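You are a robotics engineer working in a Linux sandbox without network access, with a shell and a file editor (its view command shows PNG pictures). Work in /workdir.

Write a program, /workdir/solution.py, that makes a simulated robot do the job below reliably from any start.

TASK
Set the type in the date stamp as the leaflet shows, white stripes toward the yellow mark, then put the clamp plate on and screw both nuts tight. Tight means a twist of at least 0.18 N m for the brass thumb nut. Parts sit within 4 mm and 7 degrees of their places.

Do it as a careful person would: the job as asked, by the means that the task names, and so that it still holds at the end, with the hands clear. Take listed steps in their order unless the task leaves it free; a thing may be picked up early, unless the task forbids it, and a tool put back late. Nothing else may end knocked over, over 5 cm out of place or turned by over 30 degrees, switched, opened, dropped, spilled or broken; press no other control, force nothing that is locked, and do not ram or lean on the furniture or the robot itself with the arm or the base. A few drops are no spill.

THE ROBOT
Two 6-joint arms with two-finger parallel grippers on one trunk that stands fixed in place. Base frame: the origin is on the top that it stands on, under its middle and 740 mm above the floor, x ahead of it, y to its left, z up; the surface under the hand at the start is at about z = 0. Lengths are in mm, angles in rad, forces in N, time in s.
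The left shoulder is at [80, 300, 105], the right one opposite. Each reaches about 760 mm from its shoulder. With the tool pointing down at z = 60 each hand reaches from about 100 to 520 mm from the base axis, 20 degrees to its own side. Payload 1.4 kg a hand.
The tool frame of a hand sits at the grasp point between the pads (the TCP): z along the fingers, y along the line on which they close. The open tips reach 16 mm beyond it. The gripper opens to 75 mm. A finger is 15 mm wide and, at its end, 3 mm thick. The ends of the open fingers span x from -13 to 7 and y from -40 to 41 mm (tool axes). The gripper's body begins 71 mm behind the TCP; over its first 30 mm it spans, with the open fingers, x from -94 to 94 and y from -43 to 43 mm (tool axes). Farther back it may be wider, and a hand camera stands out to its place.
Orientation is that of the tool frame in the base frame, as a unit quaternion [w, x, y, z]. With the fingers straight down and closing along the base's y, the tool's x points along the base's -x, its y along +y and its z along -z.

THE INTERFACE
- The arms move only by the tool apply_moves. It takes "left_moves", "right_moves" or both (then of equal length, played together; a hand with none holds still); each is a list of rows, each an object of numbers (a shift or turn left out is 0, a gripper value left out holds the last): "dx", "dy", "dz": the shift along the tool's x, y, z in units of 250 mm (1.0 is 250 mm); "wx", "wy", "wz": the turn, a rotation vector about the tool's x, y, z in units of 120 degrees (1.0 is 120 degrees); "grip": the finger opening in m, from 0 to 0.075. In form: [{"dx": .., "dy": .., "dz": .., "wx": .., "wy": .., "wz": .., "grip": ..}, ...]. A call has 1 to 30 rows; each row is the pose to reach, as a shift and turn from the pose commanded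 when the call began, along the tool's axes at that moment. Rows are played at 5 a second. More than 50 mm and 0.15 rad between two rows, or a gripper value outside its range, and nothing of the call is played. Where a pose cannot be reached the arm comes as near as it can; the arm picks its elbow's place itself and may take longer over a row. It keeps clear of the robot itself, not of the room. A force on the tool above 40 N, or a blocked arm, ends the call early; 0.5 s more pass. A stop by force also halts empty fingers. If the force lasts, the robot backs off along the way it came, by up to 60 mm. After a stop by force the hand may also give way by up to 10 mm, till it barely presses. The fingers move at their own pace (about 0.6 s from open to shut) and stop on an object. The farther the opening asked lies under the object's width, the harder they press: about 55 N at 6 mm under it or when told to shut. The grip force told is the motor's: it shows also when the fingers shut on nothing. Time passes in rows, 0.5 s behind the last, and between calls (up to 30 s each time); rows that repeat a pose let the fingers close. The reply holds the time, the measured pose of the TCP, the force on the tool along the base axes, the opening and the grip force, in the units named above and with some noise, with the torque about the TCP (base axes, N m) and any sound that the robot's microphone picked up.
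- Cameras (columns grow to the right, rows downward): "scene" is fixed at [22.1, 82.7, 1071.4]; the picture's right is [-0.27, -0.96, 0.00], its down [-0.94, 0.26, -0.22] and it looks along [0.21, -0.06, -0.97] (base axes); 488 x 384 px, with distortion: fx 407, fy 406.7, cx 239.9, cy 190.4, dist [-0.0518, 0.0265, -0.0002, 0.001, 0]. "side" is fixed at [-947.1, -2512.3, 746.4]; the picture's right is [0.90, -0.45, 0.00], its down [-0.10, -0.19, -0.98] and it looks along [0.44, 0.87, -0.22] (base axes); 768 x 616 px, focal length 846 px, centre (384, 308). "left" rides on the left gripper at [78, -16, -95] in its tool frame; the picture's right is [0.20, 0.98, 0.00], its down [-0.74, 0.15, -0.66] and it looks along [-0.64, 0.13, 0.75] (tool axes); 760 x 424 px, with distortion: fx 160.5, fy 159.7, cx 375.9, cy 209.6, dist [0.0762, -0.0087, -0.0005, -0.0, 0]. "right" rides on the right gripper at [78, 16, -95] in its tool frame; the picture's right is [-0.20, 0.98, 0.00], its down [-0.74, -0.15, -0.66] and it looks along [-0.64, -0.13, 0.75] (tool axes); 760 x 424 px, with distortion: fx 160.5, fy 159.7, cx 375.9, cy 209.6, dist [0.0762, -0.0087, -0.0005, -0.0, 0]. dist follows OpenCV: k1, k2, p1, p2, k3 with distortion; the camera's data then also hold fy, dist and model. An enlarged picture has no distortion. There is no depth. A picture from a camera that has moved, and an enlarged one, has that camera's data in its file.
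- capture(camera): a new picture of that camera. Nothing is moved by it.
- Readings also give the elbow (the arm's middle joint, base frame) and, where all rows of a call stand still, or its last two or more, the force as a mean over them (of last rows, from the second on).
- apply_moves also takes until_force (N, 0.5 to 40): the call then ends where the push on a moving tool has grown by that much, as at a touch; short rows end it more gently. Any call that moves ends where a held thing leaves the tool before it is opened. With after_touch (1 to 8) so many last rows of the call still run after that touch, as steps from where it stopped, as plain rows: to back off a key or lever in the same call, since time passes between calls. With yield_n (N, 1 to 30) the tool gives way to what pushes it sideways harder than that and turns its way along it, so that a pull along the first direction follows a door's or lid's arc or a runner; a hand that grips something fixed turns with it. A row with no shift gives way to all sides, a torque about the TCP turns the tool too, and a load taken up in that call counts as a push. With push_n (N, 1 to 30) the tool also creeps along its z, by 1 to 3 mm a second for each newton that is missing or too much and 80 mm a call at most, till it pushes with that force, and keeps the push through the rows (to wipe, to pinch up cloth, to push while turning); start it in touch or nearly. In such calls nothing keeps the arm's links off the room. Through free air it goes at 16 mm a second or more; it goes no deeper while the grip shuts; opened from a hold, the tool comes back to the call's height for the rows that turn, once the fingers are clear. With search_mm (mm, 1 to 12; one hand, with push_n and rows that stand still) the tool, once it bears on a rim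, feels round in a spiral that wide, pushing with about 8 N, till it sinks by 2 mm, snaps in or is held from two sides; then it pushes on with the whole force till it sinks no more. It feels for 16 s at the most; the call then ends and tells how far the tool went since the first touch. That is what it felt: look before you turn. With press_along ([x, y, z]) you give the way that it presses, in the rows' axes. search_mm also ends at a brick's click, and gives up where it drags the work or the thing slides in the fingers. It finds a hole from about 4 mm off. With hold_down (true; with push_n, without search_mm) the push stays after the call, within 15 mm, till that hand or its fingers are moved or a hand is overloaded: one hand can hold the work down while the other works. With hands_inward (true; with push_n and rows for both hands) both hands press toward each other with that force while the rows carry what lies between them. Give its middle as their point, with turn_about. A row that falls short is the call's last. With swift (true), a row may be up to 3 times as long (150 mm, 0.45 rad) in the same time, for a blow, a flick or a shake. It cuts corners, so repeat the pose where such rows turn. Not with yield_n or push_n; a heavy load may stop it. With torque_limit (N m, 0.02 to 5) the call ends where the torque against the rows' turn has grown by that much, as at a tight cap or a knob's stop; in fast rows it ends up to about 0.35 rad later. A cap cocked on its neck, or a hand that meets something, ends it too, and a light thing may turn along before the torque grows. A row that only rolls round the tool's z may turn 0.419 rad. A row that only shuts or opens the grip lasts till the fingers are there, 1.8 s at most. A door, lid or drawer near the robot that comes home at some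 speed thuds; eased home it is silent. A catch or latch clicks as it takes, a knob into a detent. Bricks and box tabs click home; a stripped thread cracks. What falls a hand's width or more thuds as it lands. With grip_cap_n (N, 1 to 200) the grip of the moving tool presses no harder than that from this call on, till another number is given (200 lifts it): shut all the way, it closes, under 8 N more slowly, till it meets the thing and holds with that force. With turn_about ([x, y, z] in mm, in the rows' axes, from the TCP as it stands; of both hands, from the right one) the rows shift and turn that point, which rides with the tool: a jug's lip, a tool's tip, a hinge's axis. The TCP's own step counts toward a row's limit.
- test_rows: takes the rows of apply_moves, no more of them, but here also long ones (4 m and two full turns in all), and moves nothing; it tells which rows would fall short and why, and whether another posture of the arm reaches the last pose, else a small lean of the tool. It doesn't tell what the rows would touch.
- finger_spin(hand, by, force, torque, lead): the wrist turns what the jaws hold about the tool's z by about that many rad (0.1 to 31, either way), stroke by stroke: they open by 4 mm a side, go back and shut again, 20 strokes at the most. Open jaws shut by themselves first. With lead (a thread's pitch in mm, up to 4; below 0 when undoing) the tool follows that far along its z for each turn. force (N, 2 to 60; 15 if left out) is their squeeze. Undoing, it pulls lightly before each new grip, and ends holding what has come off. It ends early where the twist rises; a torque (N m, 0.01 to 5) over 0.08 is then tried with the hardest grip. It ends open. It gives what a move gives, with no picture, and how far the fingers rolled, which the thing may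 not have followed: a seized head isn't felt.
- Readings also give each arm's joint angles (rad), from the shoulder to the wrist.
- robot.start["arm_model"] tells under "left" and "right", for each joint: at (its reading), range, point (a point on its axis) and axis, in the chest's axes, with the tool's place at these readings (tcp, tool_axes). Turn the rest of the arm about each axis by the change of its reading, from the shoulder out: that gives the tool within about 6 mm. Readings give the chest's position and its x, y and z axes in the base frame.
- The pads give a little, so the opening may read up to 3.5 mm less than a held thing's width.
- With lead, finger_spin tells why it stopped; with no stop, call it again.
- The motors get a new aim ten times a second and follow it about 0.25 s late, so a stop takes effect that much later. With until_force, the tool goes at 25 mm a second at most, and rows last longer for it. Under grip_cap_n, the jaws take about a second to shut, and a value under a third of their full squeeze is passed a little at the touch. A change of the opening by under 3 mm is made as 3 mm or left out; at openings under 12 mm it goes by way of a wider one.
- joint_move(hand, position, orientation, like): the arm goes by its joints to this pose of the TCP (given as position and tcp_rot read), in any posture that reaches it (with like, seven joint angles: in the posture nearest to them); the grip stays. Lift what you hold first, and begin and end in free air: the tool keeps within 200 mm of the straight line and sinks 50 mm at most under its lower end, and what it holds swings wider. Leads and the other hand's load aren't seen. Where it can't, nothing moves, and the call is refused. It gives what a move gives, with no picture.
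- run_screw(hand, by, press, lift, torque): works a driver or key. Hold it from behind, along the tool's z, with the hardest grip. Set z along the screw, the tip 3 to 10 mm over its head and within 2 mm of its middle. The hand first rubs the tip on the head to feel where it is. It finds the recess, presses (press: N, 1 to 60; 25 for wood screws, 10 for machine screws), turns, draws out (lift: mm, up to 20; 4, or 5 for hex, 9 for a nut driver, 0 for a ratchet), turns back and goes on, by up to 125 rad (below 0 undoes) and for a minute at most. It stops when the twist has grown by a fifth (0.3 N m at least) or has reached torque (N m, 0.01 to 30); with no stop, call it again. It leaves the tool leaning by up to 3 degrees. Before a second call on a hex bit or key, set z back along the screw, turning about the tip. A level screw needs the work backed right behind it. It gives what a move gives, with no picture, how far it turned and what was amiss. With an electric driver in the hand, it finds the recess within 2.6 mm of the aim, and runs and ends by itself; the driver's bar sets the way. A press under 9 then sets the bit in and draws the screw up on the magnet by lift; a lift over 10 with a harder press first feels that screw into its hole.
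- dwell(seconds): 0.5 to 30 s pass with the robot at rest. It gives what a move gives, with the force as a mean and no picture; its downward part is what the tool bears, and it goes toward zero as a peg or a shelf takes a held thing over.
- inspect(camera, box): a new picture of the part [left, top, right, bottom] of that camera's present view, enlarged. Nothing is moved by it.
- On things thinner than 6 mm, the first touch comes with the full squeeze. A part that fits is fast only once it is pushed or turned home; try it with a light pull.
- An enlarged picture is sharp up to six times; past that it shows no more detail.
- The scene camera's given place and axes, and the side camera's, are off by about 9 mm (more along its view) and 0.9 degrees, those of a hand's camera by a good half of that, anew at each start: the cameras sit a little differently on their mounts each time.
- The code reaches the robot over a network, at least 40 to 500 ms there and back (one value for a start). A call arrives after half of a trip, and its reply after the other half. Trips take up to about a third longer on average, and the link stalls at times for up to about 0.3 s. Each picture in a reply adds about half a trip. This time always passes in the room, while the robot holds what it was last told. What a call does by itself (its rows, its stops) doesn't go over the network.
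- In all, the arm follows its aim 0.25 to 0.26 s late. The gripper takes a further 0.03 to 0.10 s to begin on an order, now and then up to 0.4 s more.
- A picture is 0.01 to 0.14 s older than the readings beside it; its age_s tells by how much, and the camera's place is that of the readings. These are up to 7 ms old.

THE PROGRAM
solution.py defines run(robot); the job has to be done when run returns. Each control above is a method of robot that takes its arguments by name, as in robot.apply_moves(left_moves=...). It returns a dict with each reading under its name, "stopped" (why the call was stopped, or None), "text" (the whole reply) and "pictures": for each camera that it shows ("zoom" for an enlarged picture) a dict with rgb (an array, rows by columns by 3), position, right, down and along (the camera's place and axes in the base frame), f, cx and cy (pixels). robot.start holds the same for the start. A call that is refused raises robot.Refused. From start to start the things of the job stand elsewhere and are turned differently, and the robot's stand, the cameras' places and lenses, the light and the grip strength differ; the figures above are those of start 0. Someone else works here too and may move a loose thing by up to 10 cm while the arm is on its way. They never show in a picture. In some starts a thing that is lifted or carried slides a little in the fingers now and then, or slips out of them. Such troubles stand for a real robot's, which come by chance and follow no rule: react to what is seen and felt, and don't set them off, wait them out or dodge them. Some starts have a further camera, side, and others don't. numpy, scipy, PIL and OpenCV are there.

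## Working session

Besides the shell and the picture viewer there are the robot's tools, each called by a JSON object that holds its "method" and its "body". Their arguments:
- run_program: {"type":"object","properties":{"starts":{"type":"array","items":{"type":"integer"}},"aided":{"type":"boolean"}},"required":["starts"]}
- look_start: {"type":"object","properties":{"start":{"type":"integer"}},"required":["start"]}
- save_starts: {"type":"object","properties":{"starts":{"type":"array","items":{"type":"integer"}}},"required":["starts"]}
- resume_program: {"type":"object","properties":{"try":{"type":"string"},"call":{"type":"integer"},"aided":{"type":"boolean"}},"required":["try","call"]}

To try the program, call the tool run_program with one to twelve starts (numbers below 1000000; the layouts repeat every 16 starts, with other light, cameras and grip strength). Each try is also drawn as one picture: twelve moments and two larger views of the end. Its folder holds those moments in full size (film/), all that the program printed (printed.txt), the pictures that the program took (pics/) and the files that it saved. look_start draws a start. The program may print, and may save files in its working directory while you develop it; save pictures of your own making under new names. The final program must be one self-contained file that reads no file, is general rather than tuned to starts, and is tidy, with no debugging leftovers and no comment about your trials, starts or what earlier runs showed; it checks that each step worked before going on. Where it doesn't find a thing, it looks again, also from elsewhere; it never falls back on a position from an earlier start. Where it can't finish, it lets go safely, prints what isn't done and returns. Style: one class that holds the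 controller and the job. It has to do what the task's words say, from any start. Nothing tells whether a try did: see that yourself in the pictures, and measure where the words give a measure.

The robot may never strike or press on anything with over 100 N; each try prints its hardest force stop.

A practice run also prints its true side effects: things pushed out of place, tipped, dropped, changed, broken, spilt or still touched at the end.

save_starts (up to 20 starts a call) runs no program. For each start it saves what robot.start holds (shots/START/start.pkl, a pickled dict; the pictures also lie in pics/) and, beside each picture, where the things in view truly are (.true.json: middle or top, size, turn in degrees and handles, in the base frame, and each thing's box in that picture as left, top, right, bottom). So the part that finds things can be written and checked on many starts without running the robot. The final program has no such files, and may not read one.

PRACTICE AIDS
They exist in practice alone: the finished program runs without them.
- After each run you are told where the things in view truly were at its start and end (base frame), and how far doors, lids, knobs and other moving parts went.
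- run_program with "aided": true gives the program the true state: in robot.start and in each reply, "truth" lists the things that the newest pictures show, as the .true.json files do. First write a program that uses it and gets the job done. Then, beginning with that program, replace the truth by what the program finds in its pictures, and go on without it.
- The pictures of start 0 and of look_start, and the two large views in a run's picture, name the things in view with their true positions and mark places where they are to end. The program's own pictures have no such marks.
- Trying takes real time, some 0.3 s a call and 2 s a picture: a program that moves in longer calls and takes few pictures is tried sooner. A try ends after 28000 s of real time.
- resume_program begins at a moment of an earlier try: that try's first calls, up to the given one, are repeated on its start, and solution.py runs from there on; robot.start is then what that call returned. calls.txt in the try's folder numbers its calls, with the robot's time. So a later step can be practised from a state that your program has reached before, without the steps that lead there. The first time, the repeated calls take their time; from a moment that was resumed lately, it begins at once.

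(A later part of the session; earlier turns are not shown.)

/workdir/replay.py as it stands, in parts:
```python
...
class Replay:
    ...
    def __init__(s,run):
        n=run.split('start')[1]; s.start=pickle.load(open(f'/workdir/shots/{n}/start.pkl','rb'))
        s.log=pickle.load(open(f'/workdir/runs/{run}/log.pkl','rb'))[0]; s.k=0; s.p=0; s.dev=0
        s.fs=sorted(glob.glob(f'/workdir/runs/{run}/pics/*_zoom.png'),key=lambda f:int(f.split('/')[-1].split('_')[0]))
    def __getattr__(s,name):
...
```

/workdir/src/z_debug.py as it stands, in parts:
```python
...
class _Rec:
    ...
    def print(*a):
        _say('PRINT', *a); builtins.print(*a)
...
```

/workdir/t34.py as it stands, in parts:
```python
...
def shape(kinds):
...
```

{"method": "run_program", "body": {"starts": [220,221,222,223,224,225,226,227,228,229,232,233]}}

```text
start 220: the program ran to its end; ended at 1066 s after 667 calls; force stops 0; side effects: none; picture: runs/076_start220/film.png
truly, at the start (base frame, mm): type holder middle [116.0, -144.0, 24.0], turned 172.0 degrees; red word block middle [150.0, -6.0, 17.0], turned 123.0 degrees; red day block middle [168.0, -221.0, 17.0], turned 119.0 degrees; red month block middle [135.0, 120.0, 17.0], turned 163.0 degrees; red year block middle [235.0, -321.0, 17.0], turned -62.0 degrees; blue word block middle [345.0, -209.0, 17.0], turned -148.0 degrees; blue day block middle [316.0, 261.0, 17.0], turned -150.0 degrees; blue month block middle [203.0, 108.0, 17.0], turned 71.0 degrees; blue year block middle [228.0, 457.0, 17.0], turned -54.0 degrees; clamp plate middle [281.0, 87.0, 4.0], turned 82.0 degrees; brass thumb nut middle [390.0, 326.0, 7.0], turned -111.0 degrees; brass thumb nut middle [284.0, -128.0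, 7.0], turned 15.0 degrees; date stamp leaflet middle [529.0, 50.0, 133.0], turned -90.0 degrees
truly, at the end (base frame, mm): type holder middle [136.0, -141.0, 24.0], turned 173.0 degrees; red word block middle [92.0, -151.0, 37.0], turned 173.0 degrees; red day block middle [125.0, -155.0, 37.0], turned 173.0 degrees; red month block middle [150.0, -158.0, 37.0], turned 174.0 degrees; red year block middle [182.0, -162.0, 37.0], turned 173.0 degrees; blue word block middle [96.0, -121.0, 37.0], turned 173.0 degrees; blue day block middle [128.0, -125.0, 37.0], turned 173.0 degrees; blue month block middle [151.0, -128.0, 37.0], turned 174.0 degrees; blue year block middle [184.0, -132.0, 37.0], turned 173.0 degrees; clamp plate middle [26.0, -280.0, 4.0], turned -9.0 degrees; brass thumb nut middle [390.0, 326.0, 7.0], turned -111.0 degrees; brass thumb nut middle [284.0, -128.0, 7.0], turned 15.0 degrees; date stamp leaflet middle [529.0, 50.0, 133.0], turned -90.0 degrees
Trouble: the right arm stopped short.
Trouble: the right arm stopped short.
Trouble: the right arm stopped short.
Trouble: the clamp plate doesn't go down over the type and the studs.
Trouble: the right arm stopped short.
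Trouble: the clamp plate isn't where it was.
Trouble: the right arm stopped short.
Giving up: the clamp plate isn't in its place.
Not done: clamp plate, nut 1, nut 2.

start 221: the program ran to its end; ended at 847 s after 555 calls; force stops 0; side effects: none; picture: runs/076_start221/film.png
truly, at the start (base frame, mm): type holder middle [258.0, 166.0, 24.0], turned -135.0 degrees; red word block middle [451.0, 472.0, 17.0], turned -43.0 degrees; red day block middle [448.0, 143.0, 17.0], turned 43.0 degrees; red month block middle [198.0, 364.0, 17.0], turned -168.0 degrees; red year block middle [141.0, 59.0, 17.0], turned 164.0 degrees; blue word block middle [162.0, -107.0, 17.0], turned 89.0 degrees; blue day block middle [348.0, 366.0, 17.0], turned 101.0 degrees; blue month block middle [287.0, -17.0, 17.0], turned -113.0 degrees; blue year block middle [392.0, 292.0, 17.0], turned 133.0 degrees; clamp plate middle [301.0, 94.0, 4.0], turned -133.0 degrees; brass thumb nut middle [430.0, 196.0, 7.0], turned -24.0 degrees; brass thumb nut middle [36.0, 88.0, 7.0], turned 59.0 degrees; date stamp leaflet middle [480.0, -56.0, 133.0], turned -135.0 degrees
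truly, at the end (base frame, mm): type holder middle [258.0, 166.0, 24.0], turned -135.0 degrees; red word block middle [238.0, 126.0, 37.0], turned -135.0 degrees; red day block middle [261.0, 149.0, 37.0], turned -136.0 degrees; red month block middle [278.0, 165.0, 37.0], turned -136.0 degrees; red year block middle [301.0, 188.0, 37.0], turned -136.0 degrees; blue word block middle [218.0, 148.0, 37.0], turned -135.0 degrees; blue day block middle [242.0, 171.0, 37.0], turned -135.0 degrees; blue month block middle [258.0, 188.0, 37.0], turned -135.0 degrees; blue year block middle [281.0, 210.0, 37.0], turned -135.0 degrees; clamp plate middle [257.0, 166.0, 34.0], turned 44.0 degrees; brass thumb nut middle [332.0, 239.0, 45.0], turned -37.0 degrees; brass thumb nut middle [184.0, 93.0, 45.0], turned 96.0 degrees; date stamp leaflet middle [480.0, -56.0, 133.0], turned -135.0 degrees
The type is set and both nuts are tight.

start 222: the program ran to its end; ended at 1057 s after 698 calls; force stops 1, the hardest at 40 N; side effects: none; picture: runs/076_start222/film.png
truly, at the start (base frame, mm): type holder middle [329.0, 166.0, 24.0], turned -135.0 degrees; red word block middle [474.0, 499.0, 17.0], turned -97.0 degrees; red day block middle [169.0, 245.0, 17.0], turned -35.0 degrees; red month block middle [438.0, 341.0, 17.0], turned -10.0 degrees; red year block middle [115.0, 121.0, 17.0], turned 54.0 degrees; blue word block middle [239.0, -74.0, 17.0], turned -125.0 degrees; blue day block middle [655.0, 198.0, 17.0], turned 113.0 degrees; blue month block middle [264.0, -224.0, 17.0], turned -110.0 degrees; blue year block middle [270.0, 394.0, 17.0], turned -39.0 degrees; clamp plate middle [372.0, 88.0, 4.0], turned -137.0 degrees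; brass thumb nut middle [604.0, 442.0, 7.0], turned -95.0 degrees; brass thumb nut middle [313.0, 274.0, 7.0], turned 135.0 degrees; date stamp leaflet middle [486.0, -55.0, 133.0], turned -127.0 degrees
truly, at the end (base frame, mm): type holder middle [331.0, 165.0, 24.0], turned -135.0 degrees; red word block middle [312.0, 126.0, 37.0], turned -135.0 degrees; red day block middle [335.0, 149.0, 37.0], turned -135.0 degrees; red month block middle [352.0, 166.0, 37.0], turned -135.0 degrees; red year block middle [375.0, 188.0, 37.0], turned -135.0 degrees; blue word block middle [291.0, 147.0, 37.0], turned -135.0 degrees; blue day block middle [315.0, 170.0, 37.0], turned -135.0 degrees; blue month block middle [331.0, 187.0, 37.0], turned -135.0 degrees; blue year block middle [354.0, 209.0, 37.0], turned -135.0 degrees; clamp plate middle [331.0, 166.0, 34.0], turned -135.0 degrees; brass thumb nut middle [404.0, 239.0, 45.0], turned 107.0 degrees; brass thumb nut middle [257.0, 92.0, 45.0], turned 165.0 degrees; date stamp leaflet middle [486.0, -55.0, 133.0], turned -127.0 degrees
Trouble: the blue day block has been moved.
Trouble: the left arm stopped short.
Trouble: the blue year block doesn't go into its slot.
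Trouble: the clamp plate doesn't go down over the type and the studs.
Trouble: the left arm stopped short.
Trouble: a pose is out of the left arm's reach.
Trouble: the left arm stopped short.
Trouble: the left arm stopped short.
Trouble: the left arm stopped short.
The type is set and both nuts are tight.

start 223: the program ran to its end; ended at 810 s after 561 calls; force stops 0; side effects: none; picture: runs/076_start223/film.png
truly, at the start (base frame, mm): type holder middle [294.0, 296.0, 24.0], turned -65.0 degrees; red word block middle [483.0, 168.0, 17.0], turned 37.0 degrees; red day block middle [111.0, -100.0, 17.0], turned -27.0 degrees; red month block middle [414.0, 351.0, 17.0], turned 51.0 degrees; red year block middle [89.0, 140.0, 17.0], turned 142.0 degrees; blue word block middle [268.0, 83.0, 17.0], turned 135.0 degrees; blue day block middle [460.0, 314.0, 17.0], turned -85.0 degrees; blue month block middle [217.0, 222.0, 17.0], turned 76.0 degrees; blue year block middle [676.0, 283.0, 17.0], turned 94.0 degrees; clamp plate middle [329.0, 24.0, 4.0], turned -127.0 degrees; brass thumb nut middle [508.0, 235.0, 7.0], turned -58.0 degrees; brass thumb nut middle [201.0, 55.0, 7.0], turned -67.0 degrees; date stamp leaflet middle [480.0, -57.0, 133.0], turned -136.0 degrees
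truly, at the end (base frame, mm): type holder middle [295.0, 296.0, 24.0], turned -65.0 degrees; red word block middle [325.0, 265.0, 37.0], turned -65.0 degrees; red day block middle [311.0, 295.0, 37.0], turned -65.0 degrees; red month block middle [301.0, 316.0, 37.0], turned -65.0 degrees; red year block middle [288.0, 345.0, 37.0], turned -65.0 degrees; blue word block middle [298.0, 252.0, 37.0], turned -65.0 degrees; blue day block middle [285.0, 282.0, 37.0], turned -65.0 degrees; blue month block middle [275.0, 303.0, 37.0], turned -65.0 degrees; blue year block middle [261.0, 332.0, 37.0], turned -65.0 degrees; clamp plate middle [294.0, 295.0, 34.0], turned 115.0 degrees; brass thumb nut middle [338.0, 202.0, 45.0], turned 129.0 degrees; brass thumb nut middle [251.0, 390.0, 45.0], turned 14.0 degrees; date stamp leaflet middle [480.0, -57.0, 133.0], turned -136.0 degrees
The type is set and both nuts are tight.

start 224: the program ran to its end; ended at 823 s after 596 calls; force stops 0; side effects: none; picture: runs/076_start224/film.png
truly, at the start (base frame, mm): type holder middle [228.0, -118.0, 24.0], turned 6.0 degrees; red word block middle [346.0, 195.0, 17.0], turned -168.0 degrees; red day block middle [154.0, -296.0, 17.0], turned -116.0 degrees; red month block middle [467.0, 222.0, 17.0], turned -11.0 degrees; red year block middle [442.0, -394.0, 17.0], turned 132.0 degrees; blue word block middle [388.0, -358.0, 17.0], turned 81.0 degrees; blue day block middle [137.0, -32.0, 17.0], turned 34.0 degrees; blue month block middle [208.0, -363.0, 17.0], turned -119.0 degrees; blue year block middle [339.0, 28.0, 17.0], turned -135.0 degrees; clamp plate middle [427.0, -133.0, 4.0], turned -85.0 degrees; brass thumb nut middle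 [239.0, -22.0, 7.0], turned 37.0 degrees; brass thumb nut middle [299.0, -377.0, 7.0], turned 62.0 degrees; date stamp leaflet middle [603.0, -245.0, 133.0], turned -89.0 degrees
truly, at the end (base frame, mm): type holder middle [229.0, -118.0, 24.0], turned 6.0 degrees; red word block middle [268.0, -99.0, 37.0], turned 5.0 degrees; red day block middle [236.0, -103.0, 37.0], turned 6.0 degrees; red month block middle [212.0, -105.0, 37.0], turned 6.0 degrees; red year block middle [180.0, -108.0, 37.0], turned 5.0 degrees; blue word block middle [270.0, -129.0, 37.0], turned 6.0 degrees; blue day block middle [238.0, -132.0, 37.0], turned 6.0 degrees; blue month block middle [214.0, -134.0, 37.0], turned 6.0 degrees; blue year block middle [183.0, -137.0, 37.0], turned 6.0 degrees; clamp plate middle [228.0, -118.0, 34.0], turned -174.0 degrees; brass thumb nut middle [125.0, -129.0, 45.0], turned 51.0 degrees; brass thumb nut middle [332.0, -108.0, 45.0], turned 124.0 degrees; date stamp leaflet middle [603.0, -245.0, 133.0], turned -89.0 degrees
Trouble: the red day block has been moved.
Trouble: the red day block isn't where it was.
The type is set and both nuts are tight.

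start 225: the program ran to its end; ended at 767 s after 559 calls; force stops 0; side effects: none; picture: runs/076_start225/film.png
truly, at the start (base frame, mm): type holder middle [214.0, -59.0, 24.0], turned -4.0 degrees; red word block middle [299.0, -159.0, 17.0], turned -122.0 degrees; red day block middle [301.0, -211.0, 17.0], turned -173.0 degrees; red month block middle [359.0, 27.0, 17.0], turned -131.0 degrees; red year block middle [393.0, -255.0, 17.0], turned -23.0 degrees; blue word block middle [424.0, -343.0, 17.0], turned -167.0 degrees; blue day block middle [206.0, 204.0, 17.0], turned -26.0 degrees; blue month block middle [306.0, -273.0, 17.0], turned -3.0 degrees; blue year block middle [152.0, 58.0, 17.0], turned -90.0 degrees; clamp plate middle [452.0, 30.0, 4.0], turned -103.0 degrees; brass thumb nut middle [351.0, 209.0, 7.0], turned 105.0 degrees; brass thumb nut middle [352.0, -181.0, 7.0], turned -179.0 degrees; date stamp leaflet middle [629.0, -50.0, 133.0], turned -90.0 degrees
truly, at the end (base frame, mm): type holder middle [215.0, -59.0, 24.0], turned -4.0 degrees; red word block middle [256.0, -46.0, 37.0], turned -4.0 degrees; red day block middle [224.0, -44.0, 37.0], turned -4.0 degrees; red month block middle [200.0, -43.0, 37.0], turned -4.0 degrees; red year block middle [168.0, -41.0, 37.0], turned -4.0 degrees; blue word block middle [255.0, -76.0, 37.0], turned -4.0 degrees; blue day block middle [222.0, -74.0, 37.0], turned -4.0 degrees; blue month block middle [198.0, -72.0, 37.0], turned -4.0 degrees; blue year block middle [166.0, -70.0, 37.0], turned -4.0 degrees; clamp plate middle [216.0, -59.0, 34.0], turned 177.0 degrees; brass thumb nut middle [111.0, -52.0, 45.0], turned 37.0 degrees; brass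 thumb nut middle [319.0, -65.0, 45.0], turned -171.0 degrees; date stamp leaflet middle [629.0, -50.0, 133.0], turned -90.0 degrees
Trouble: the blue day block isn't where it was.
The type is set and both nuts are tight.

start 226: the program ran to its end; ended at 743 s after 548 calls; force stops 0; side effects: none; picture: runs/076_start226/film.png
truly, at the start (base frame, mm): type holder middle [317.0, 164.0, 24.0], turned -137.0 degrees; red word block middle [428.0, 401.0, 17.0], turned -67.0 degrees; red day block middle [276.0, -31.0, 17.0], turned 98.0 degrees; red month block middle [245.0, 226.0, 17.0], turned 117.0 degrees; red year block middle [78.0, -110.0, 17.0], turned 161.0 degrees; blue word block middle [157.0, 34.0, 17.0], turned -109.0 degrees; blue day block middle [675.0, 311.0, 17.0], turned -40.0 degrees; blue month block middle [242.0, -106.0, 17.0], turned -16.0 degrees; blue year block middle [549.0, 342.0, 17.0], turned -140.0 degrees; clamp plate middle [405.0, 80.0, 4.0], turned 65.0 degrees; brass thumb nut middle [482.0, 258.0, 7.0], turned 69.0 degrees; brass thumb nut middle [86.0, -37.0, 7.0], turned 28.0 degrees; date stamp leaflet middle [528.0, -63.0, 133.0], turned -133.0 degrees
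truly, at the end (base frame, mm): type holder middle [317.0, 164.0, 24.0], turned -137.0 degrees; red word block middle [297.0, 124.0, 37.0], turned -137.0 degrees; red day block middle [321.0, 146.0, 37.0], turned -137.0 degrees; red month block middle [338.0, 162.0, 37.0], turned -137.0 degrees; red year block middle [361.0, 184.0, 37.0], turned -137.0 degrees; blue word block middle [278.0, 147.0, 37.0], turned -137.0 degrees; blue day block middle [301.0, 169.0, 37.0], turned -137.0 degrees; blue month block middle [319.0, 185.0, 37.0], turned -137.0 degrees; blue year block middle [342.0, 207.0, 37.0], turned -137.0 degrees; clamp plate middle [318.0, 163.0, 34.0], turned 43.0 degrees; brass thumb nut middle [393.0, 235.0, 45.0], turned 121.0 degrees; brass thumb nut middle [242.0, 92.0, 45.0], turned 61.0 degrees; date stamp leaflet middle [528.0, -63.0, 133.0], turned -133.0 degrees
Trouble: the red day block isn't where it was.
The type is set and both nuts are tight.

start 227: the program ran to its end; ended at 1120 s after 836 calls; force stops 0; side effects: none; picture: runs/076_start227/film.png
truly, at the start (base frame, mm): type holder middle [297.0, 127.0, 24.0], turned 99.0 degrees; red word block middle [583.0, -64.0, 17.0], turned -137.0 degrees; red day block middle [127.0, 75.0, 17.0], turned -154.0 degrees; red month block middle [505.0, -55.0, 17.0], turned -148.0 degrees; red year block middle [486.0, -5.0, 17.0], turned 143.0 degrees; blue word block middle [468.0, 103.0, 17.0], turned 99.0 degrees; blue day block middle [331.0, -36.0, 17.0], turned 157.0 degrees; blue month block middle [33.0, 81.0, 17.0], turned 108.0 degrees; blue year block middle [676.0, 32.0, 17.0], turned 144.0 degrees; clamp plate middle [345.0, -118.0,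 4.0], turned 175.0 degrees; brass thumb nut middle [524.0, -174.0, 7.0], turned -98.0 degrees; brass thumb nut middle [-7.0, -152.0, 7.0], turned -97.0 degrees; date stamp leaflet middle [374.0, -349.0, 133.0], turned -179.0 degrees
truly, at the end (base frame, mm): type holder middle [297.0, 127.0, 24.0], turned 99.0 degrees; red word block middle [276.0, 165.0, 37.0], turned 99.0 degrees; red day block middle [281.0, 132.0, 37.0], turned 99.0 degrees; red month block middle [284.0, 109.0, 37.0], turned 99.0 degrees; red year block middle [290.0, 78.0, 37.0], turned 99.0 degrees; blue word block middle [305.0, 170.0, 37.0], turned 99.0 degrees; blue day block middle [310.0, 137.0, 37.0], turned 99.0 degrees; blue month block middle [314.0, 114.0, 37.0], turned 99.0 degrees; blue year block middle [319.0, 82.0, 37.0], turned 99.0 degrees; clamp plate middle [297.0, 126.0, 34.0], turned 99.0 degrees; brass thumb nut middle [314.0, 24.0, 45.0], turned 10.0 degrees; brass thumb nut middle [281.0, 230.0, 45.0], turned -35.0 degrees; date stamp leaflet middle [374.0, -349.0, 133.0], turned -179.0 degrees
Trouble: the blue month block isn't where it was.
Trouble: there is no room to take the nut 1.
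The type is set and both nuts are tight.

start 228: the program ran to its end; ended at 1005 s after 634 calls; force stops 0; side effects: none; picture: runs/076_start228/film.png
truly, at the start (base frame, mm): type holder middle [300.0, 200.0, 24.0], turned -141.0 degrees; red word block middle [495.0, 552.0, 17.0], turned 70.0 degrees; red day block middle [80.0, 54.0, 17.0], turned -46.0 degrees; red month block middle [543.0, 298.0, 17.0], turned -178.0 degrees; red year block middle [213.0, -67.0, 17.0], turned 87.0 degrees; blue word block middle [263.0, -110.0, 17.0], turned 85.0 degrees; blue day block middle [484.0, 333.0, 17.0], turned -57.0 degrees; blue month block middle [69.0, -141.0, 17.0], turned 86.0 degrees; blue year block middle [474.0, 488.0, 17.0], turned 127.0 degrees; clamp plate middle [412.0, 177.0, 4.0], turned -139.0 degrees; brass thumb nut middle [420.0, 434.0, 7.0], turned 153.0 degrees; brass thumb nut middle [239.0, 300.0, 7.0], turned 22.0 degrees; date stamp leaflet middle [546.0, 69.0, 133.0], turned -134.0 degrees
truly, at the end (base frame, mm): type holder middle [301.0, 200.0, 24.0], turned -141.0 degrees; red word block middle [277.0, 162.0, 37.0], turned -141.0 degrees; red day block middle [302.0, 182.0, 37.0], turned -142.0 degrees; red month block middle [321.0, 196.0, 37.0], turned -142.0 degrees; red year block middle [345.0, 217.0, 37.0], turned -142.0 degrees; blue word block middle [259.0, 185.0, 37.0], turned -141.0 degrees; blue day block middle [285.0, 206.0, 37.0], turned -142.0 degrees; blue month block middle [303.0, 221.0, 37.0], turned -142.0 degrees; blue year block middle [328.0, 240.0, 37.0], turned -141.0 degrees; clamp plate middle [300.0, 200.0, 34.0], turned -142.0 degrees; brass thumb nut middle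 [382.0, 265.0, 45.0], turned 106.0 degrees; brass thumb nut middle [219.0, 135.0, 45.0], turned 168.0 degrees; date stamp leaflet middle [546.0, 69.0, 133.0], turned -134.0 degrees
Trouble: the left arm stopped short.
Trouble: the nut 1 isn't where it was.
The type is set and both nuts are tight.

start 229: the program ran to its end; ended at 955 s after 633 calls; force stops 0; side effects: none; picture: runs/076_start229/film.png
truly, at the start (base frame, mm): type holder middle [145.0, 49.0, 24.0], turned 69.0 degrees; red word block middle [302.0, 163.0, 17.0], turned -30.0 degrees; red day block middle [393.0, -324.0, 17.0], turned 100.0 degrees; red month block middle [425.0, 335.0, 17.0], turned 104.0 degrees; red year block middle [491.0, -83.0, 17.0], turned -75.0 degrees; blue word block middle [486.0, -335.0, 17.0], turned 98.0 degrees; blue day block middle [542.0, 203.0, 17.0], turned -84.0 degrees; blue month block middle [226.0, -338.0, 17.0], turned 18.0 degrees; blue year block middle [467.0, 41.0, 17.0], turned -121.0 degrees; clamp plate middle [387.0, -96.0, 4.0], turned -84.0 degrees; brass thumb nut middle [259.0, -53.0, 7.0], turned 19.0 degrees; brass thumb nut middle [148.0, -290.0, 7.0], turned -140.0 degrees; date stamp leaflet middle [629.0, -50.0, 133.0], turned -90.0 degrees
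truly, at the end (base frame, mm): type holder middle [145.0, 50.0, 24.0], turned 69.0 degrees; red word block middle [145.0, 93.0, 37.0], turned 69.0 degrees; red day block middle [134.0, 63.0, 37.0], turned 69.0 degrees; red month block middle [125.0, 41.0, 37.0], turned 69.0 degrees; red year block middle [114.0, 11.0, 37.0], turned 69.0 degrees; blue word block middle [173.0, 82.0, 37.0], turned 69.0 degrees; blue day block middle [162.0, 52.0, 37.0], turned 69.0 degrees; blue month block middle [153.0, 30.0, 37.0], turned 69.0 degrees; blue year block middle [142.0, 0.0, 37.0], turned 69.0 degrees; clamp plate middle [145.0, 50.0, 34.0], turned -110.0 degrees; brass thumb nut middle [182.0, 147.0, 45.0], turned -138.0 degrees; brass thumb nut middle [108.0, -48.0, 45.0], turned -91.0 degrees; date stamp leaflet middle [629.0, -50.0, 133.0], turned -90.0 degrees
Trouble: the blue day block isn't where it was.
The type is set and both nuts are tight.

start 232: the program ran to its end; ended at 983 s after 740 calls; force stops 0; side effects: none; picture: runs/076_start232/film.png
truly, at the start (base frame, mm): type holder middle [252.0, 220.0, 24.0], turned -178.0 degrees; red word block middle [345.0, 345.0, 17.0], turned -37.0 degrees; red day block middle [269.0, -150.0, 17.0], turned -23.0 degrees; red month block middle [339.0, 415.0, 17.0], turned 143.0 degrees; red year block middle [413.0, 317.0, 17.0], turned -19.0 degrees; blue word block middle [145.0, 26.0, 17.0], turned -90.0 degrees; blue day block middle [536.0, 379.0, 17.0], turned -167.0 degrees; blue month block middle [194.0, -31.0, 17.0], turned 152.0 degrees; blue year block middle [588.0, 426.0, 17.0], turned -28.0 degrees; clamp plate middle [441.0, 57.0, 4.0], turned 46.0 degrees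; brass thumb nut middle [527.0, 290.0, 7.0], turned -5.0 degrees; brass thumb nut middle [293.0, 16.0, 7.0], turned -46.0 degrees; date stamp leaflet middle [551.0, -56.0, 133.0], turned -135.0 degrees
truly, at the end (base frame, mm): type holder middle [256.0, 204.0, 24.0], turned 180.0 degrees; red word block middle [214.0, 189.0, 37.0], turned 180.0 degrees; red day block middle [248.0, 189.0, 37.0], turned 180.0 degrees; red month block middle [271.0, 189.0, 37.0], turned -180.0 degrees; red year block middle [303.0, 189.0, 37.0], turned 180.0 degrees; blue word block middle [214.0, 219.0, 37.0], turned 180.0 degrees; blue day block middle [247.0, 219.0, 37.0], turned 180.0 degrees; blue month block middle [271.0, 219.0, 37.0], turned 180.0 degrees; blue year block middle [303.0, 219.0, 37.0], turned 180.0 degrees; clamp plate middle [257.0, 205.0, 34.0], turned 180.0 degrees; brass thumb nut middle [152.0, 204.0, 45.0], turned -27.0 degrees; brass thumb nut middle [360.0, 204.0, 45.0], turned 176.0 degrees; date stamp leaflet middle [551.0, -56.0, 133.0], turned -135.0 degrees
Trouble: the blue month block isn't where it was.
Trouble: there is no room to turn a nut.
Trouble: there is no room to turn a nut.
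Trouble: there is no room to turn a nut.
The type is set and both nuts are tight.

start 233: the program ran to its end; ended at 1101 s after 611 calls; force stops 0; side effects: none; picture: runs/076_start233/film.png
truly, at the start (base frame, mm): type holder middle [239.0, 195.0, 24.0], turned 171.0 degrees; red word block middle [407.0, 290.0, 17.0], turned 118.0 degrees; red day block middle [516.0, 106.0, 17.0], turned -95.0 degrees; red month block middle [579.0, 315.0, 17.0], turned 27.0 degrees; red year block middle [307.0, -41.0, 17.0], turned -63.0 degrees; blue word block middle [145.0, -122.0, 17.0], turned -23.0 degrees; blue day block middle [445.0, 327.0, 17.0], turned 71.0 degrees; blue month block middle [272.0, -83.0, 17.0], turned 94.0 degrees; blue year block middle [660.0, 355.0, 17.0], turned -71.0 degrees; clamp plate middle [412.0, 111.0, 4.0], turned -127.0 degrees; brass thumb nut middle [522.0, 226.0, 7.0], turned 13.0 degrees; brass thumb nut middle [152.0, 52.0, 7.0], turned 21.0 degrees; date stamp leaflet middle [551.0, -56.0, 133.0], turned -135.0 degrees
truly, at the end (base frame, mm): type holder middle [246.0, 174.0, 24.0], turned 169.0 degrees; red word block middle [202.0, 168.0, 37.0], turned 169.0 degrees; red day block middle [234.0, 162.0, 37.0], turned 169.0 degrees; red month block middle [257.0, 157.0, 37.0], turned 169.0 degrees; red year block middle [289.0, 151.0, 37.0], turned 169.0 degrees; blue word block middle [208.0, 197.0, 37.0], turned 169.0 degrees; blue day block middle [240.0, 191.0, 37.0], turned 169.0 degrees; blue month block middle [263.0, 186.0, 37.0], turned 169.0 degrees; blue year block middle [295.0, 180.0, 37.0], turned 169.0 degrees; clamp plate middle [247.0, 175.0, 34.0], turned -11.0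 degrees; brass thumb nut middle [144.0, 194.0, 45.0], turned 134.0 degrees; brass thumb nut middle [348.0, 155.0, 45.0], turned -24.0 degrees; date stamp leaflet middle [551.0, -56.0, 133.0], turned -135.0 degrees
Trouble: the left arm stopped short.
The type is set and both nuts are tight.
```

View /workdir/runs/076_start220/film.png

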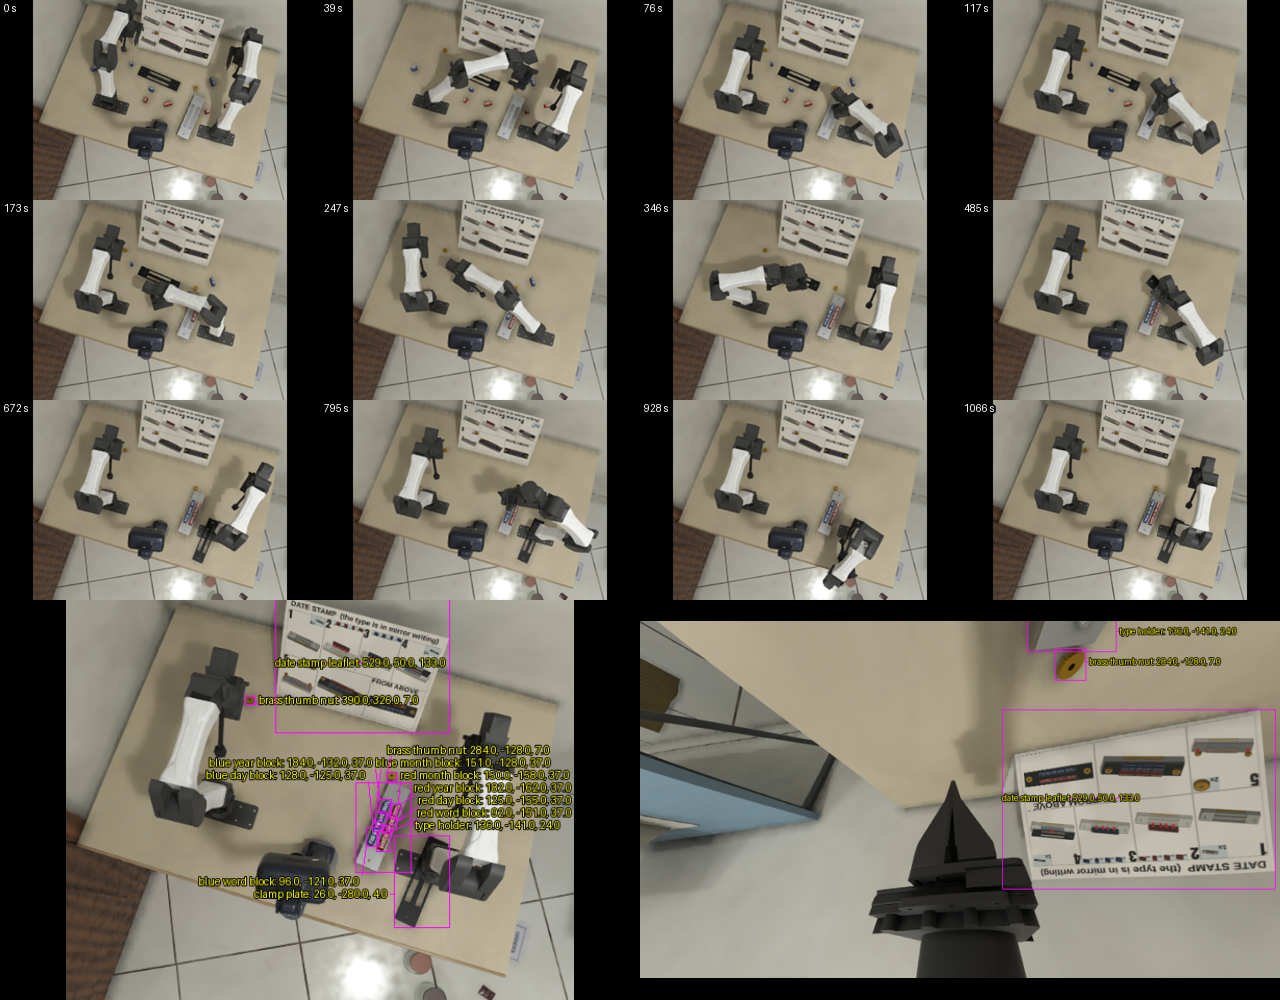

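```bash
cd /workdir && awk '$1>=440' runs/076_start220/calls.txt | awk '{printf "%s:%s:%s ", $1,$2,substr($4,1,1)} END {print ""}' | fold -w 200; ls runs/076_start220/pics | tail -3; ls runs/076_start220/film
```

```text
440:605.3:i 441:605.8:i 442:608.8:a 443:609.0:i 444:615.4:a 445:618.0:a 446:618.2:i 447:619.4:a 448:620.9:a 449:622.5:a 450:626.3:a 451:628.1:a 452:629.1:a 453:629.4:i 454:630.1:i 455:631.2:i 456:631.
6:i 457:637.5:a 458:641.3:a 459:641.6:i 460:642.3:i 461:646.0:a 462:646.4:i 463:650.2:a 464:654.8:a 465:655.0:i 466:656.2:a 467:657.6:a 468:659.2:a 469:662.0:a 470:663.8:a 471:665.3:a 472:665.5:i 473:
666.2:i 474:671.7:a 475:674.5:a 476:674.7:i 477:681.2:a 478:683.4:a 479:683.7:i 480:684.9:a 481:686.2:a 482:687.8:a 483:690.6:a 484:692.5:a 485:694.0:a 486:694.2:i 487:694.9:i 488:695.9:i 489:700.4:a 
490:700.6:i 491:701.3:i 492:702.4:i 493:705.8:a 494:706.1:i 495:713.0:a 496:718.2:a 497:720.4:a 498:720.6:i 499:721.8:a 500:723.4:a 501:724.9:a 502:729.0:a 503:730.8:a 504:731.8:a 505:732.1:i 506:732.
8:i 507:733.9:i 508:739.3:a 509:742.9:a 510:743.1:i 511:744.0:i 512:745.1:i 513:747.8:a 514:748.3:i 515:754.5:a 516:759.8:a 517:761.4:a 518:761.7:i 519:762.9:a 520:764.3:a 521:765.7:a 522:769.7:a 523:
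771.3:a 524:772.3:j 525:774.5:a 526:774.7:i 527:775.5:i 528:776.5:i 529:781.9:a 530:784.7:a 531:785.0:i 532:785.7:i 533:786.7:i 534:788.4:a 535:794.6:a 536:799.8:a 537:802.0:a 538:802.2:i 539:803.4:a 
540:804.4:a 541:806.0:a 542:807.6:a 543:811.6:a 544:813.4:a 545:814.4:a 546:814.7:i 547:815.5:i 548:816.5:i 549:817.9:a 550:823.2:a 551:827.5:a 552:827.8:i 553:828.5:i 554:829.5:i 555:831.4:a 556:837.
3:a 557:842.5:a 558:842.8:i 559:844.0:a 560:845.6:a 561:847.2:a 562:850.0:a 563:851.9:a 564:852.8:a 565:853.1:i 566:853.8:i 567:854.8:i 568:860.3:a 569:864.7:a 570:865.0:i 571:865.8:i 572:866.9:i 573:
868.7:a 574:875.0:a 575:880.2:a 576:881.4:a 577:881.7:i 578:882.8:a 579:884.2:a 580:885.8:a 581:888.6:a 582:890.4:a 583:891.3:a 584:891.6:i 585:892.4:i 586:893.4:i 587:893.9:i 588:895.9:a 589:901.2:a 
590:905.1:a 591:905.5:i 592:906.2:i 593:907.3:i 594:910.9:a 595:911.1:i 596:917.5:a 597:922.7:a 598:924.3:a 599:924.6:i 600:925.8:a 601:926.8:a 602:928.2:a 603:929.8:a 604:932.6:a 605:934.5:a 606:935.
4:a 607:935.7:i 608:936.5:i 609:937.8:i 610:943.3:a 611:947.7:a 612:947.9:i 613:948.7:i 614:949.9:i 615:952.7:a 616:953.0:i 617:959.7:a 618:965.0:a 619:966.4:a 620:966.7:i 621:967.9:a 622:968.9:a 623:
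970.3:a 624:971.9:a 625:974.7:a 626:976.5:a 627:977.7:a 628:978.0:i 629:978.8:i 630:980.1:i 631:985.6:a 632:990.0:a 633:990.3:i 634:991.1:i 635:992.4:i 636:994.5:a 637:1000.8:a 638:1005.4:a 639:1005.6
:i 640:1006.9:a 641:1008.4:a 642:1010.0:a 643:1012.8:a 644:1014.6:a 645:1015.8:a 646:1016.1:i 647:1016.9:i 648:1018.1:i 649:1019.8:a 650:1025.0:a 651:1029.4:a 652:1029.7:i 653:1030.5:i 654:1031.7:i 65
5:1034.2:a 656:1040.6:a 657:1045.8:a 658:1046.9:a 659:1047.2:i 660:1048.4:a 661:1050.1:a 662:1051.7:a 663:1054.3:a 664:1056.1:a 665:1057.1:a 666:1062.4:a 667:1066.2:a 
710_zoom.png
715_zoom.json
715_zoom.png
00_0s.png
01_39s.png
02_76s.png
03_117s.png
04_173s.png
05_247s.png
06_346s.png
07_485s.png
08_672s.png
09_795s.png
10_928s.png
11_1066s.png
```

```bash
cd /workdir && awk '$1>=300 && $1<=445' runs/076_start220/calls.txt | awk '{printf "%s:%s:%s ", $1,$2,substr($4,1,1)} END {print ""}' | fold -w 200; cat runs/076_start220/pics/400_zoom.json 2>/dev/null | head -c 700; ls runs/076_start220/pics | wc -l; ls *.py | tr '\n' ' '
```

```text
300:369.8:i 301:370.5:i 302:371.7:i 303:372.1:i 304:374.1:a 305:376.2:a 306:376.5:i 307:377.3:i 308:380.4:a 309:380.7:i 310:386.2:a 311:386.5:i 312:387.6:a 313:388.6:a 314:390.0:a 315:391.4:a 316:396.
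6:a 317:397.5:a 318:398.5:j 319:398.8:i 320:399.5:i 321:400.5:i 322:401.0:i 323:402.8:a 324:403.1:i 325:408.5:a 326:411.3:a 327:411.6:i 328:412.9:a 329:413.3:i 330:414.5:a 331:415.8:a 332:417.1:a 333:
418.8:a 334:420.0:a 335:421.4:a 336:421.7:i 337:422.8:a 338:428.3:a 339:431.7:a 340:432.0:i 341:432.4:i 342:434.2:a 343:434.5:i 344:436.1:a 345:437.1:a 346:438.4:a 347:439.4:a 348:440.4:a 349:442.0:a 
350:446.6:a 351:450.3:a 352:452.3:a 353:457.6:a 354:460.1:a 355:465.3:a 356:466.3:a 357:471.5:a 358:476.6:a 359:477.8:a 360:484.9:a 361:488.9:a 362:489.9:j 363:490.2:i 364:490.9:i 365:492.0:i 366:494.
4:a 367:494.6:i 368:495.4:i 369:498.4:a 370:498.9:i 371:501.2:a 372:501.5:i 373:502.9:a 374:504.3:a 375:504.6:i 376:505.3:i 377:506.3:i 378:506.7:i 379:507.7:i 380:510.2:a 381:510.4:i 382:511.1:i 383:
514.6:a 384:514.9:i 385:518.7:a 386:518.9:i 387:520.1:a 388:521.8:a 389:523.4:a 390:526.2:a 391:528.0:a 392:529.1:a 393:529.4:i 394:530.1:i 395:531.2:i 396:533.8:a 397:534.0:i 398:540.6:a 399:545.4:a 
400:545.7:i 401:546.9:a 402:548.3:a 403:549.9:a 404:552.7:a 405:554.5:a 406:555.6:a 407:555.9:i 408:556.7:i 409:557.7:i 410:563.1:a 411:567.1:a 412:567.3:i 413:568.1:i 414:570.9:a 415:571.2:i 416:574.
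5:a 417:574.8:i 418:575.9:a 419:577.5:a 420:578.9:a 421:581.7:a 422:583.5:a 423:584.7:a 424:584.9:i 425:585.6:i 426:586.6:i 427:587.1:i 428:589.7:a 429:590.0:i 430:593.2:a 431:593.4:i 432:594.6:a 433:
596.0:a 434:597.3:a 435:600.1:a 436:601.9:a 437:603.2:a 438:603.5:i 439:604.2:i 440:605.3:i 441:605.8:i 442:608.8:a 443:609.0:i 444:615.4:a 445:618.0:a 
544
bias.py bias2.py build.py ck.py dev.py dry.py dry2.py e1.py e2.py e3.py e4.py e5.py ev.py kin1.py lagdata.py lay.py m1.py m2.py m3.py mk_an.py mk_an2.py mk_an3.py mnt.py mont.py off.py pv.py q1.py q2.py q3.py q4.py rep.py replay.py rf.py sn.py solution.py t1.py t10.py t11.py t12.py t13.py t14.py t15.py t16.py t17.py t18.py t19.py t2.py t20.py t21.py t22.py t23.py t24.py t25.py t26.py t27.py t28.py t29.py t3.py t30.py t31.py t32.py t33.py t34.py t35.py t36.py t37.py t38.py t39.py t4.py t40.py t41.py t42.py t43.py t44.py t45.py t46.py t47.py t48.py t49.py t5.py t50.py t51.py t52.py t53.py t54.py t55.py t56.py t57.py t6.py t7.py t8.py t9.py tip1.py tip2.py tips.py u1.py 
```

```bash
cd /workdir && cat > mz.py <<'EOF'
import sys,glob,cv2,numpy as np
run,a,b=sys.argv[1],int(sys.argv[2]),int(sys.argv[3]); step=int(sys.argv[4]) if len(sys.argv)>4 else 1
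calls=[l.split() for l in open(f'runs/{run}/calls.txt')]; ins=[(int(c[0]),c[1]) for c in calls if c[3]=='inspect']
pics=sorted(glob.glob(f'runs/{run}/pics/*_zoom.png'),key=lambda f:int(f.split('/')[-1].split('_')[0])); print(len(ins),len(pics))
ims=[]
for (n,t),f in list(zip(ins,pics)):
    if a<=n<=b:
        im=cv2.imread(f); h,w=im.shape[:2]; s=min(400/w,250/h); im=cv2.resize(im,(int(w*s),int(h*s)),interpolation=cv2.INTER_AREA); c=np.zeros((250,400,3),np.uint8); c[:im.shape[0],:im.shape[1]]=im
        cv2.putText(c,f'{n} {t}s {f.split("/")[-1][:3]}',(4,16),0,.5,(0,255,255),1); ims.append(c)
ims=ims[::step][:20]; ims+=[np.zeros((250,400,3),np.uint8)]*(-len(ims)%4)
cv2.imwrite('mz.png',np.vstack([np.hstack(ims[i:i+4]) for i in range(0,len(ims),4)]))
EOF
python3 mz.py 076_start220 309 380
```

```text
268 268
```

View /workdir/mz.png

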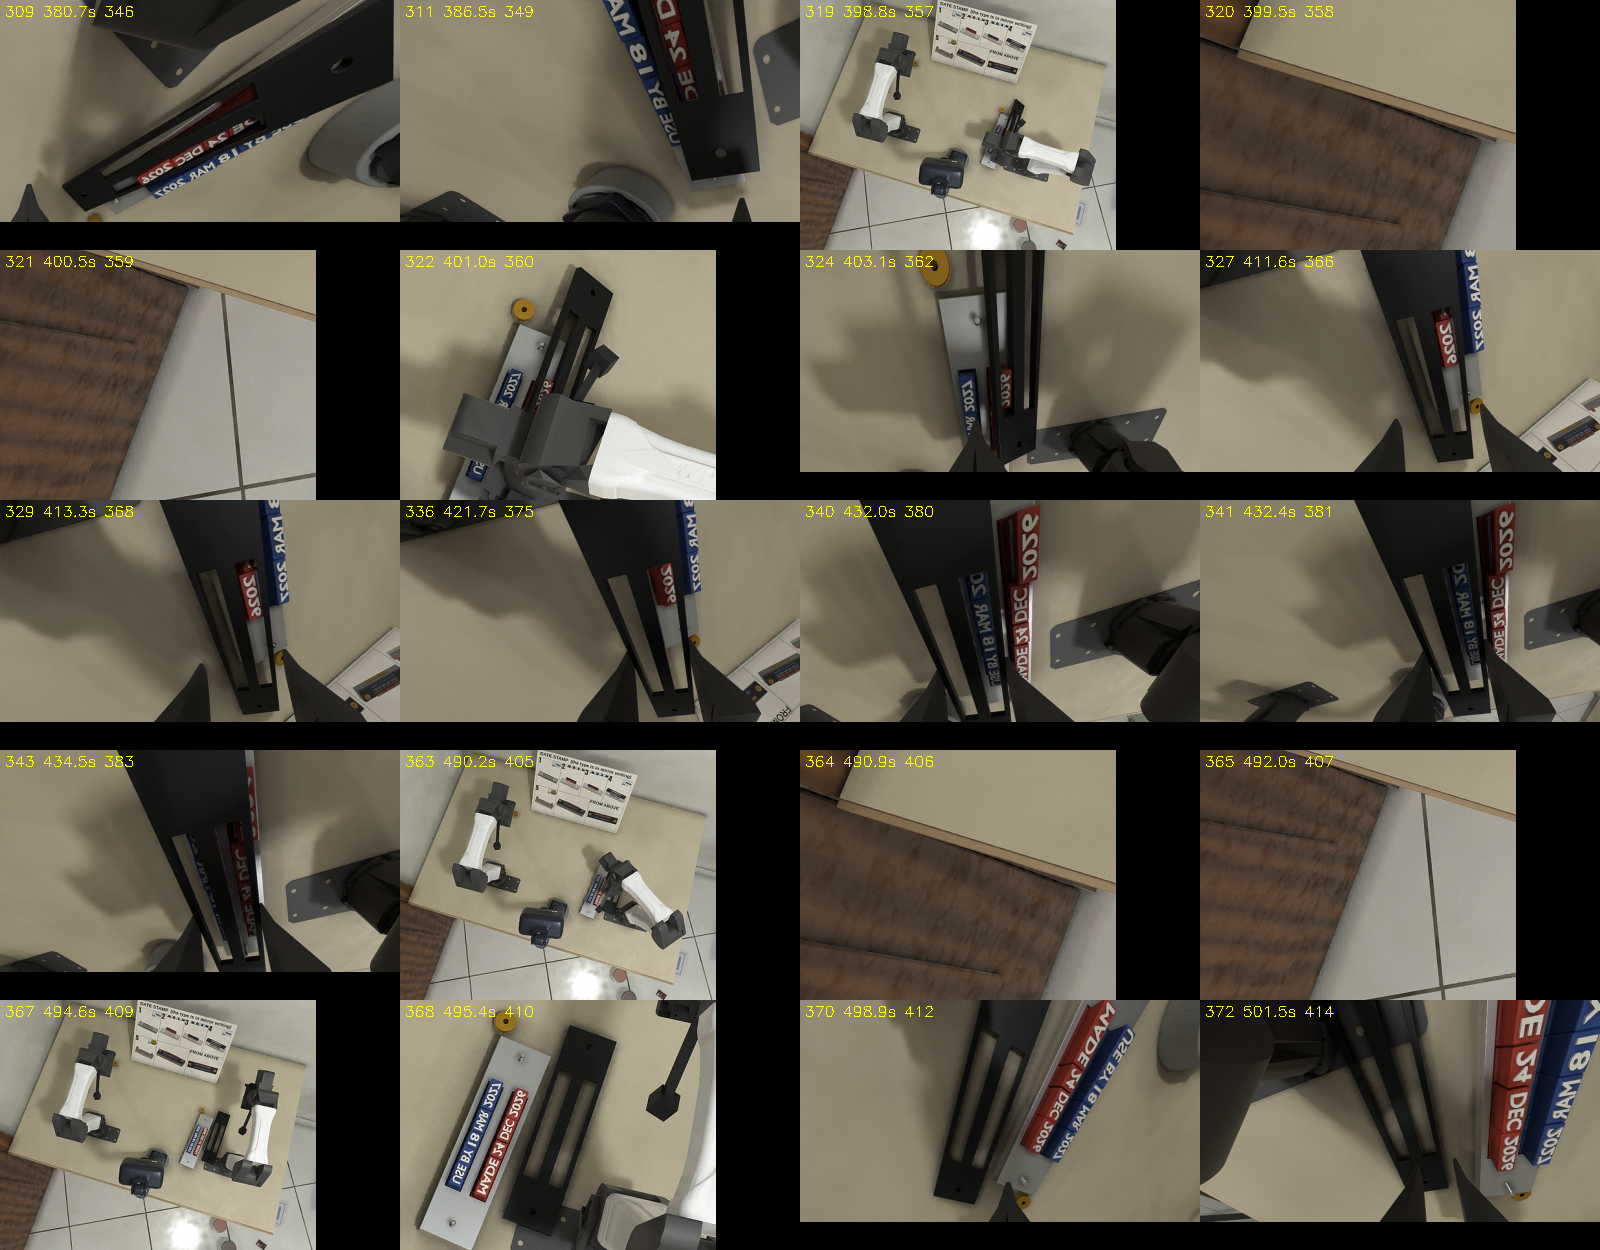

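```bash
cd /workdir && awk '$1>=235 && $1<=302' runs/076_start220/calls.txt | awk '{printf "%s:%s:%s ", $1,$2,substr($4,1,1)} END {print ""}' | fold -w 200; python3 mz.py 076_start220 262 308
```

```text
235:281.7:a 236:282.0:i 237:283.5:a 238:284.7:a 239:285.9:a 240:287.1:a 241:288.5:a 242:288.8:i 243:290.4:a 244:295.2:a 245:295.4:i 246:295.9:i 247:297.3:a 248:298.6:a 249:298.9:i 250:300.5:a 251:301.
7:a 252:302.7:a 253:304.3:a 254:304.6:i 255:305.1:i 256:310.5:a 257:312.5:a 258:314.9:a 259:315.2:i 260:316.9:a 261:317.1:i 262:318.3:a 263:319.5:a 264:320.7:a 265:321.9:a 266:323.1:a 267:324.5:a 268:
324.7:i 269:328.0:a 270:328.2:i 271:328.7:i 272:330.3:a 273:331.9:a 274:332.1:i 275:333.4:a 276:334.8:a 277:335.9:a 278:337.1:a 279:338.7:a 280:338.9:i 281:339.4:i 282:342.3:a 283:345.6:a 284:345.9:i 
285:346.4:i 286:350.2:a 287:353.6:a 288:353.9:i 289:355.5:a 290:355.8:i 291:357.0:a 292:358.2:a 293:359.6:a 294:361.3:a 295:362.4:a 296:363.9:a 297:364.2:i 298:368.5:a 299:369.5:j 300:369.8:i 301:370.
5:i 302:371.7:i 
268 268
```

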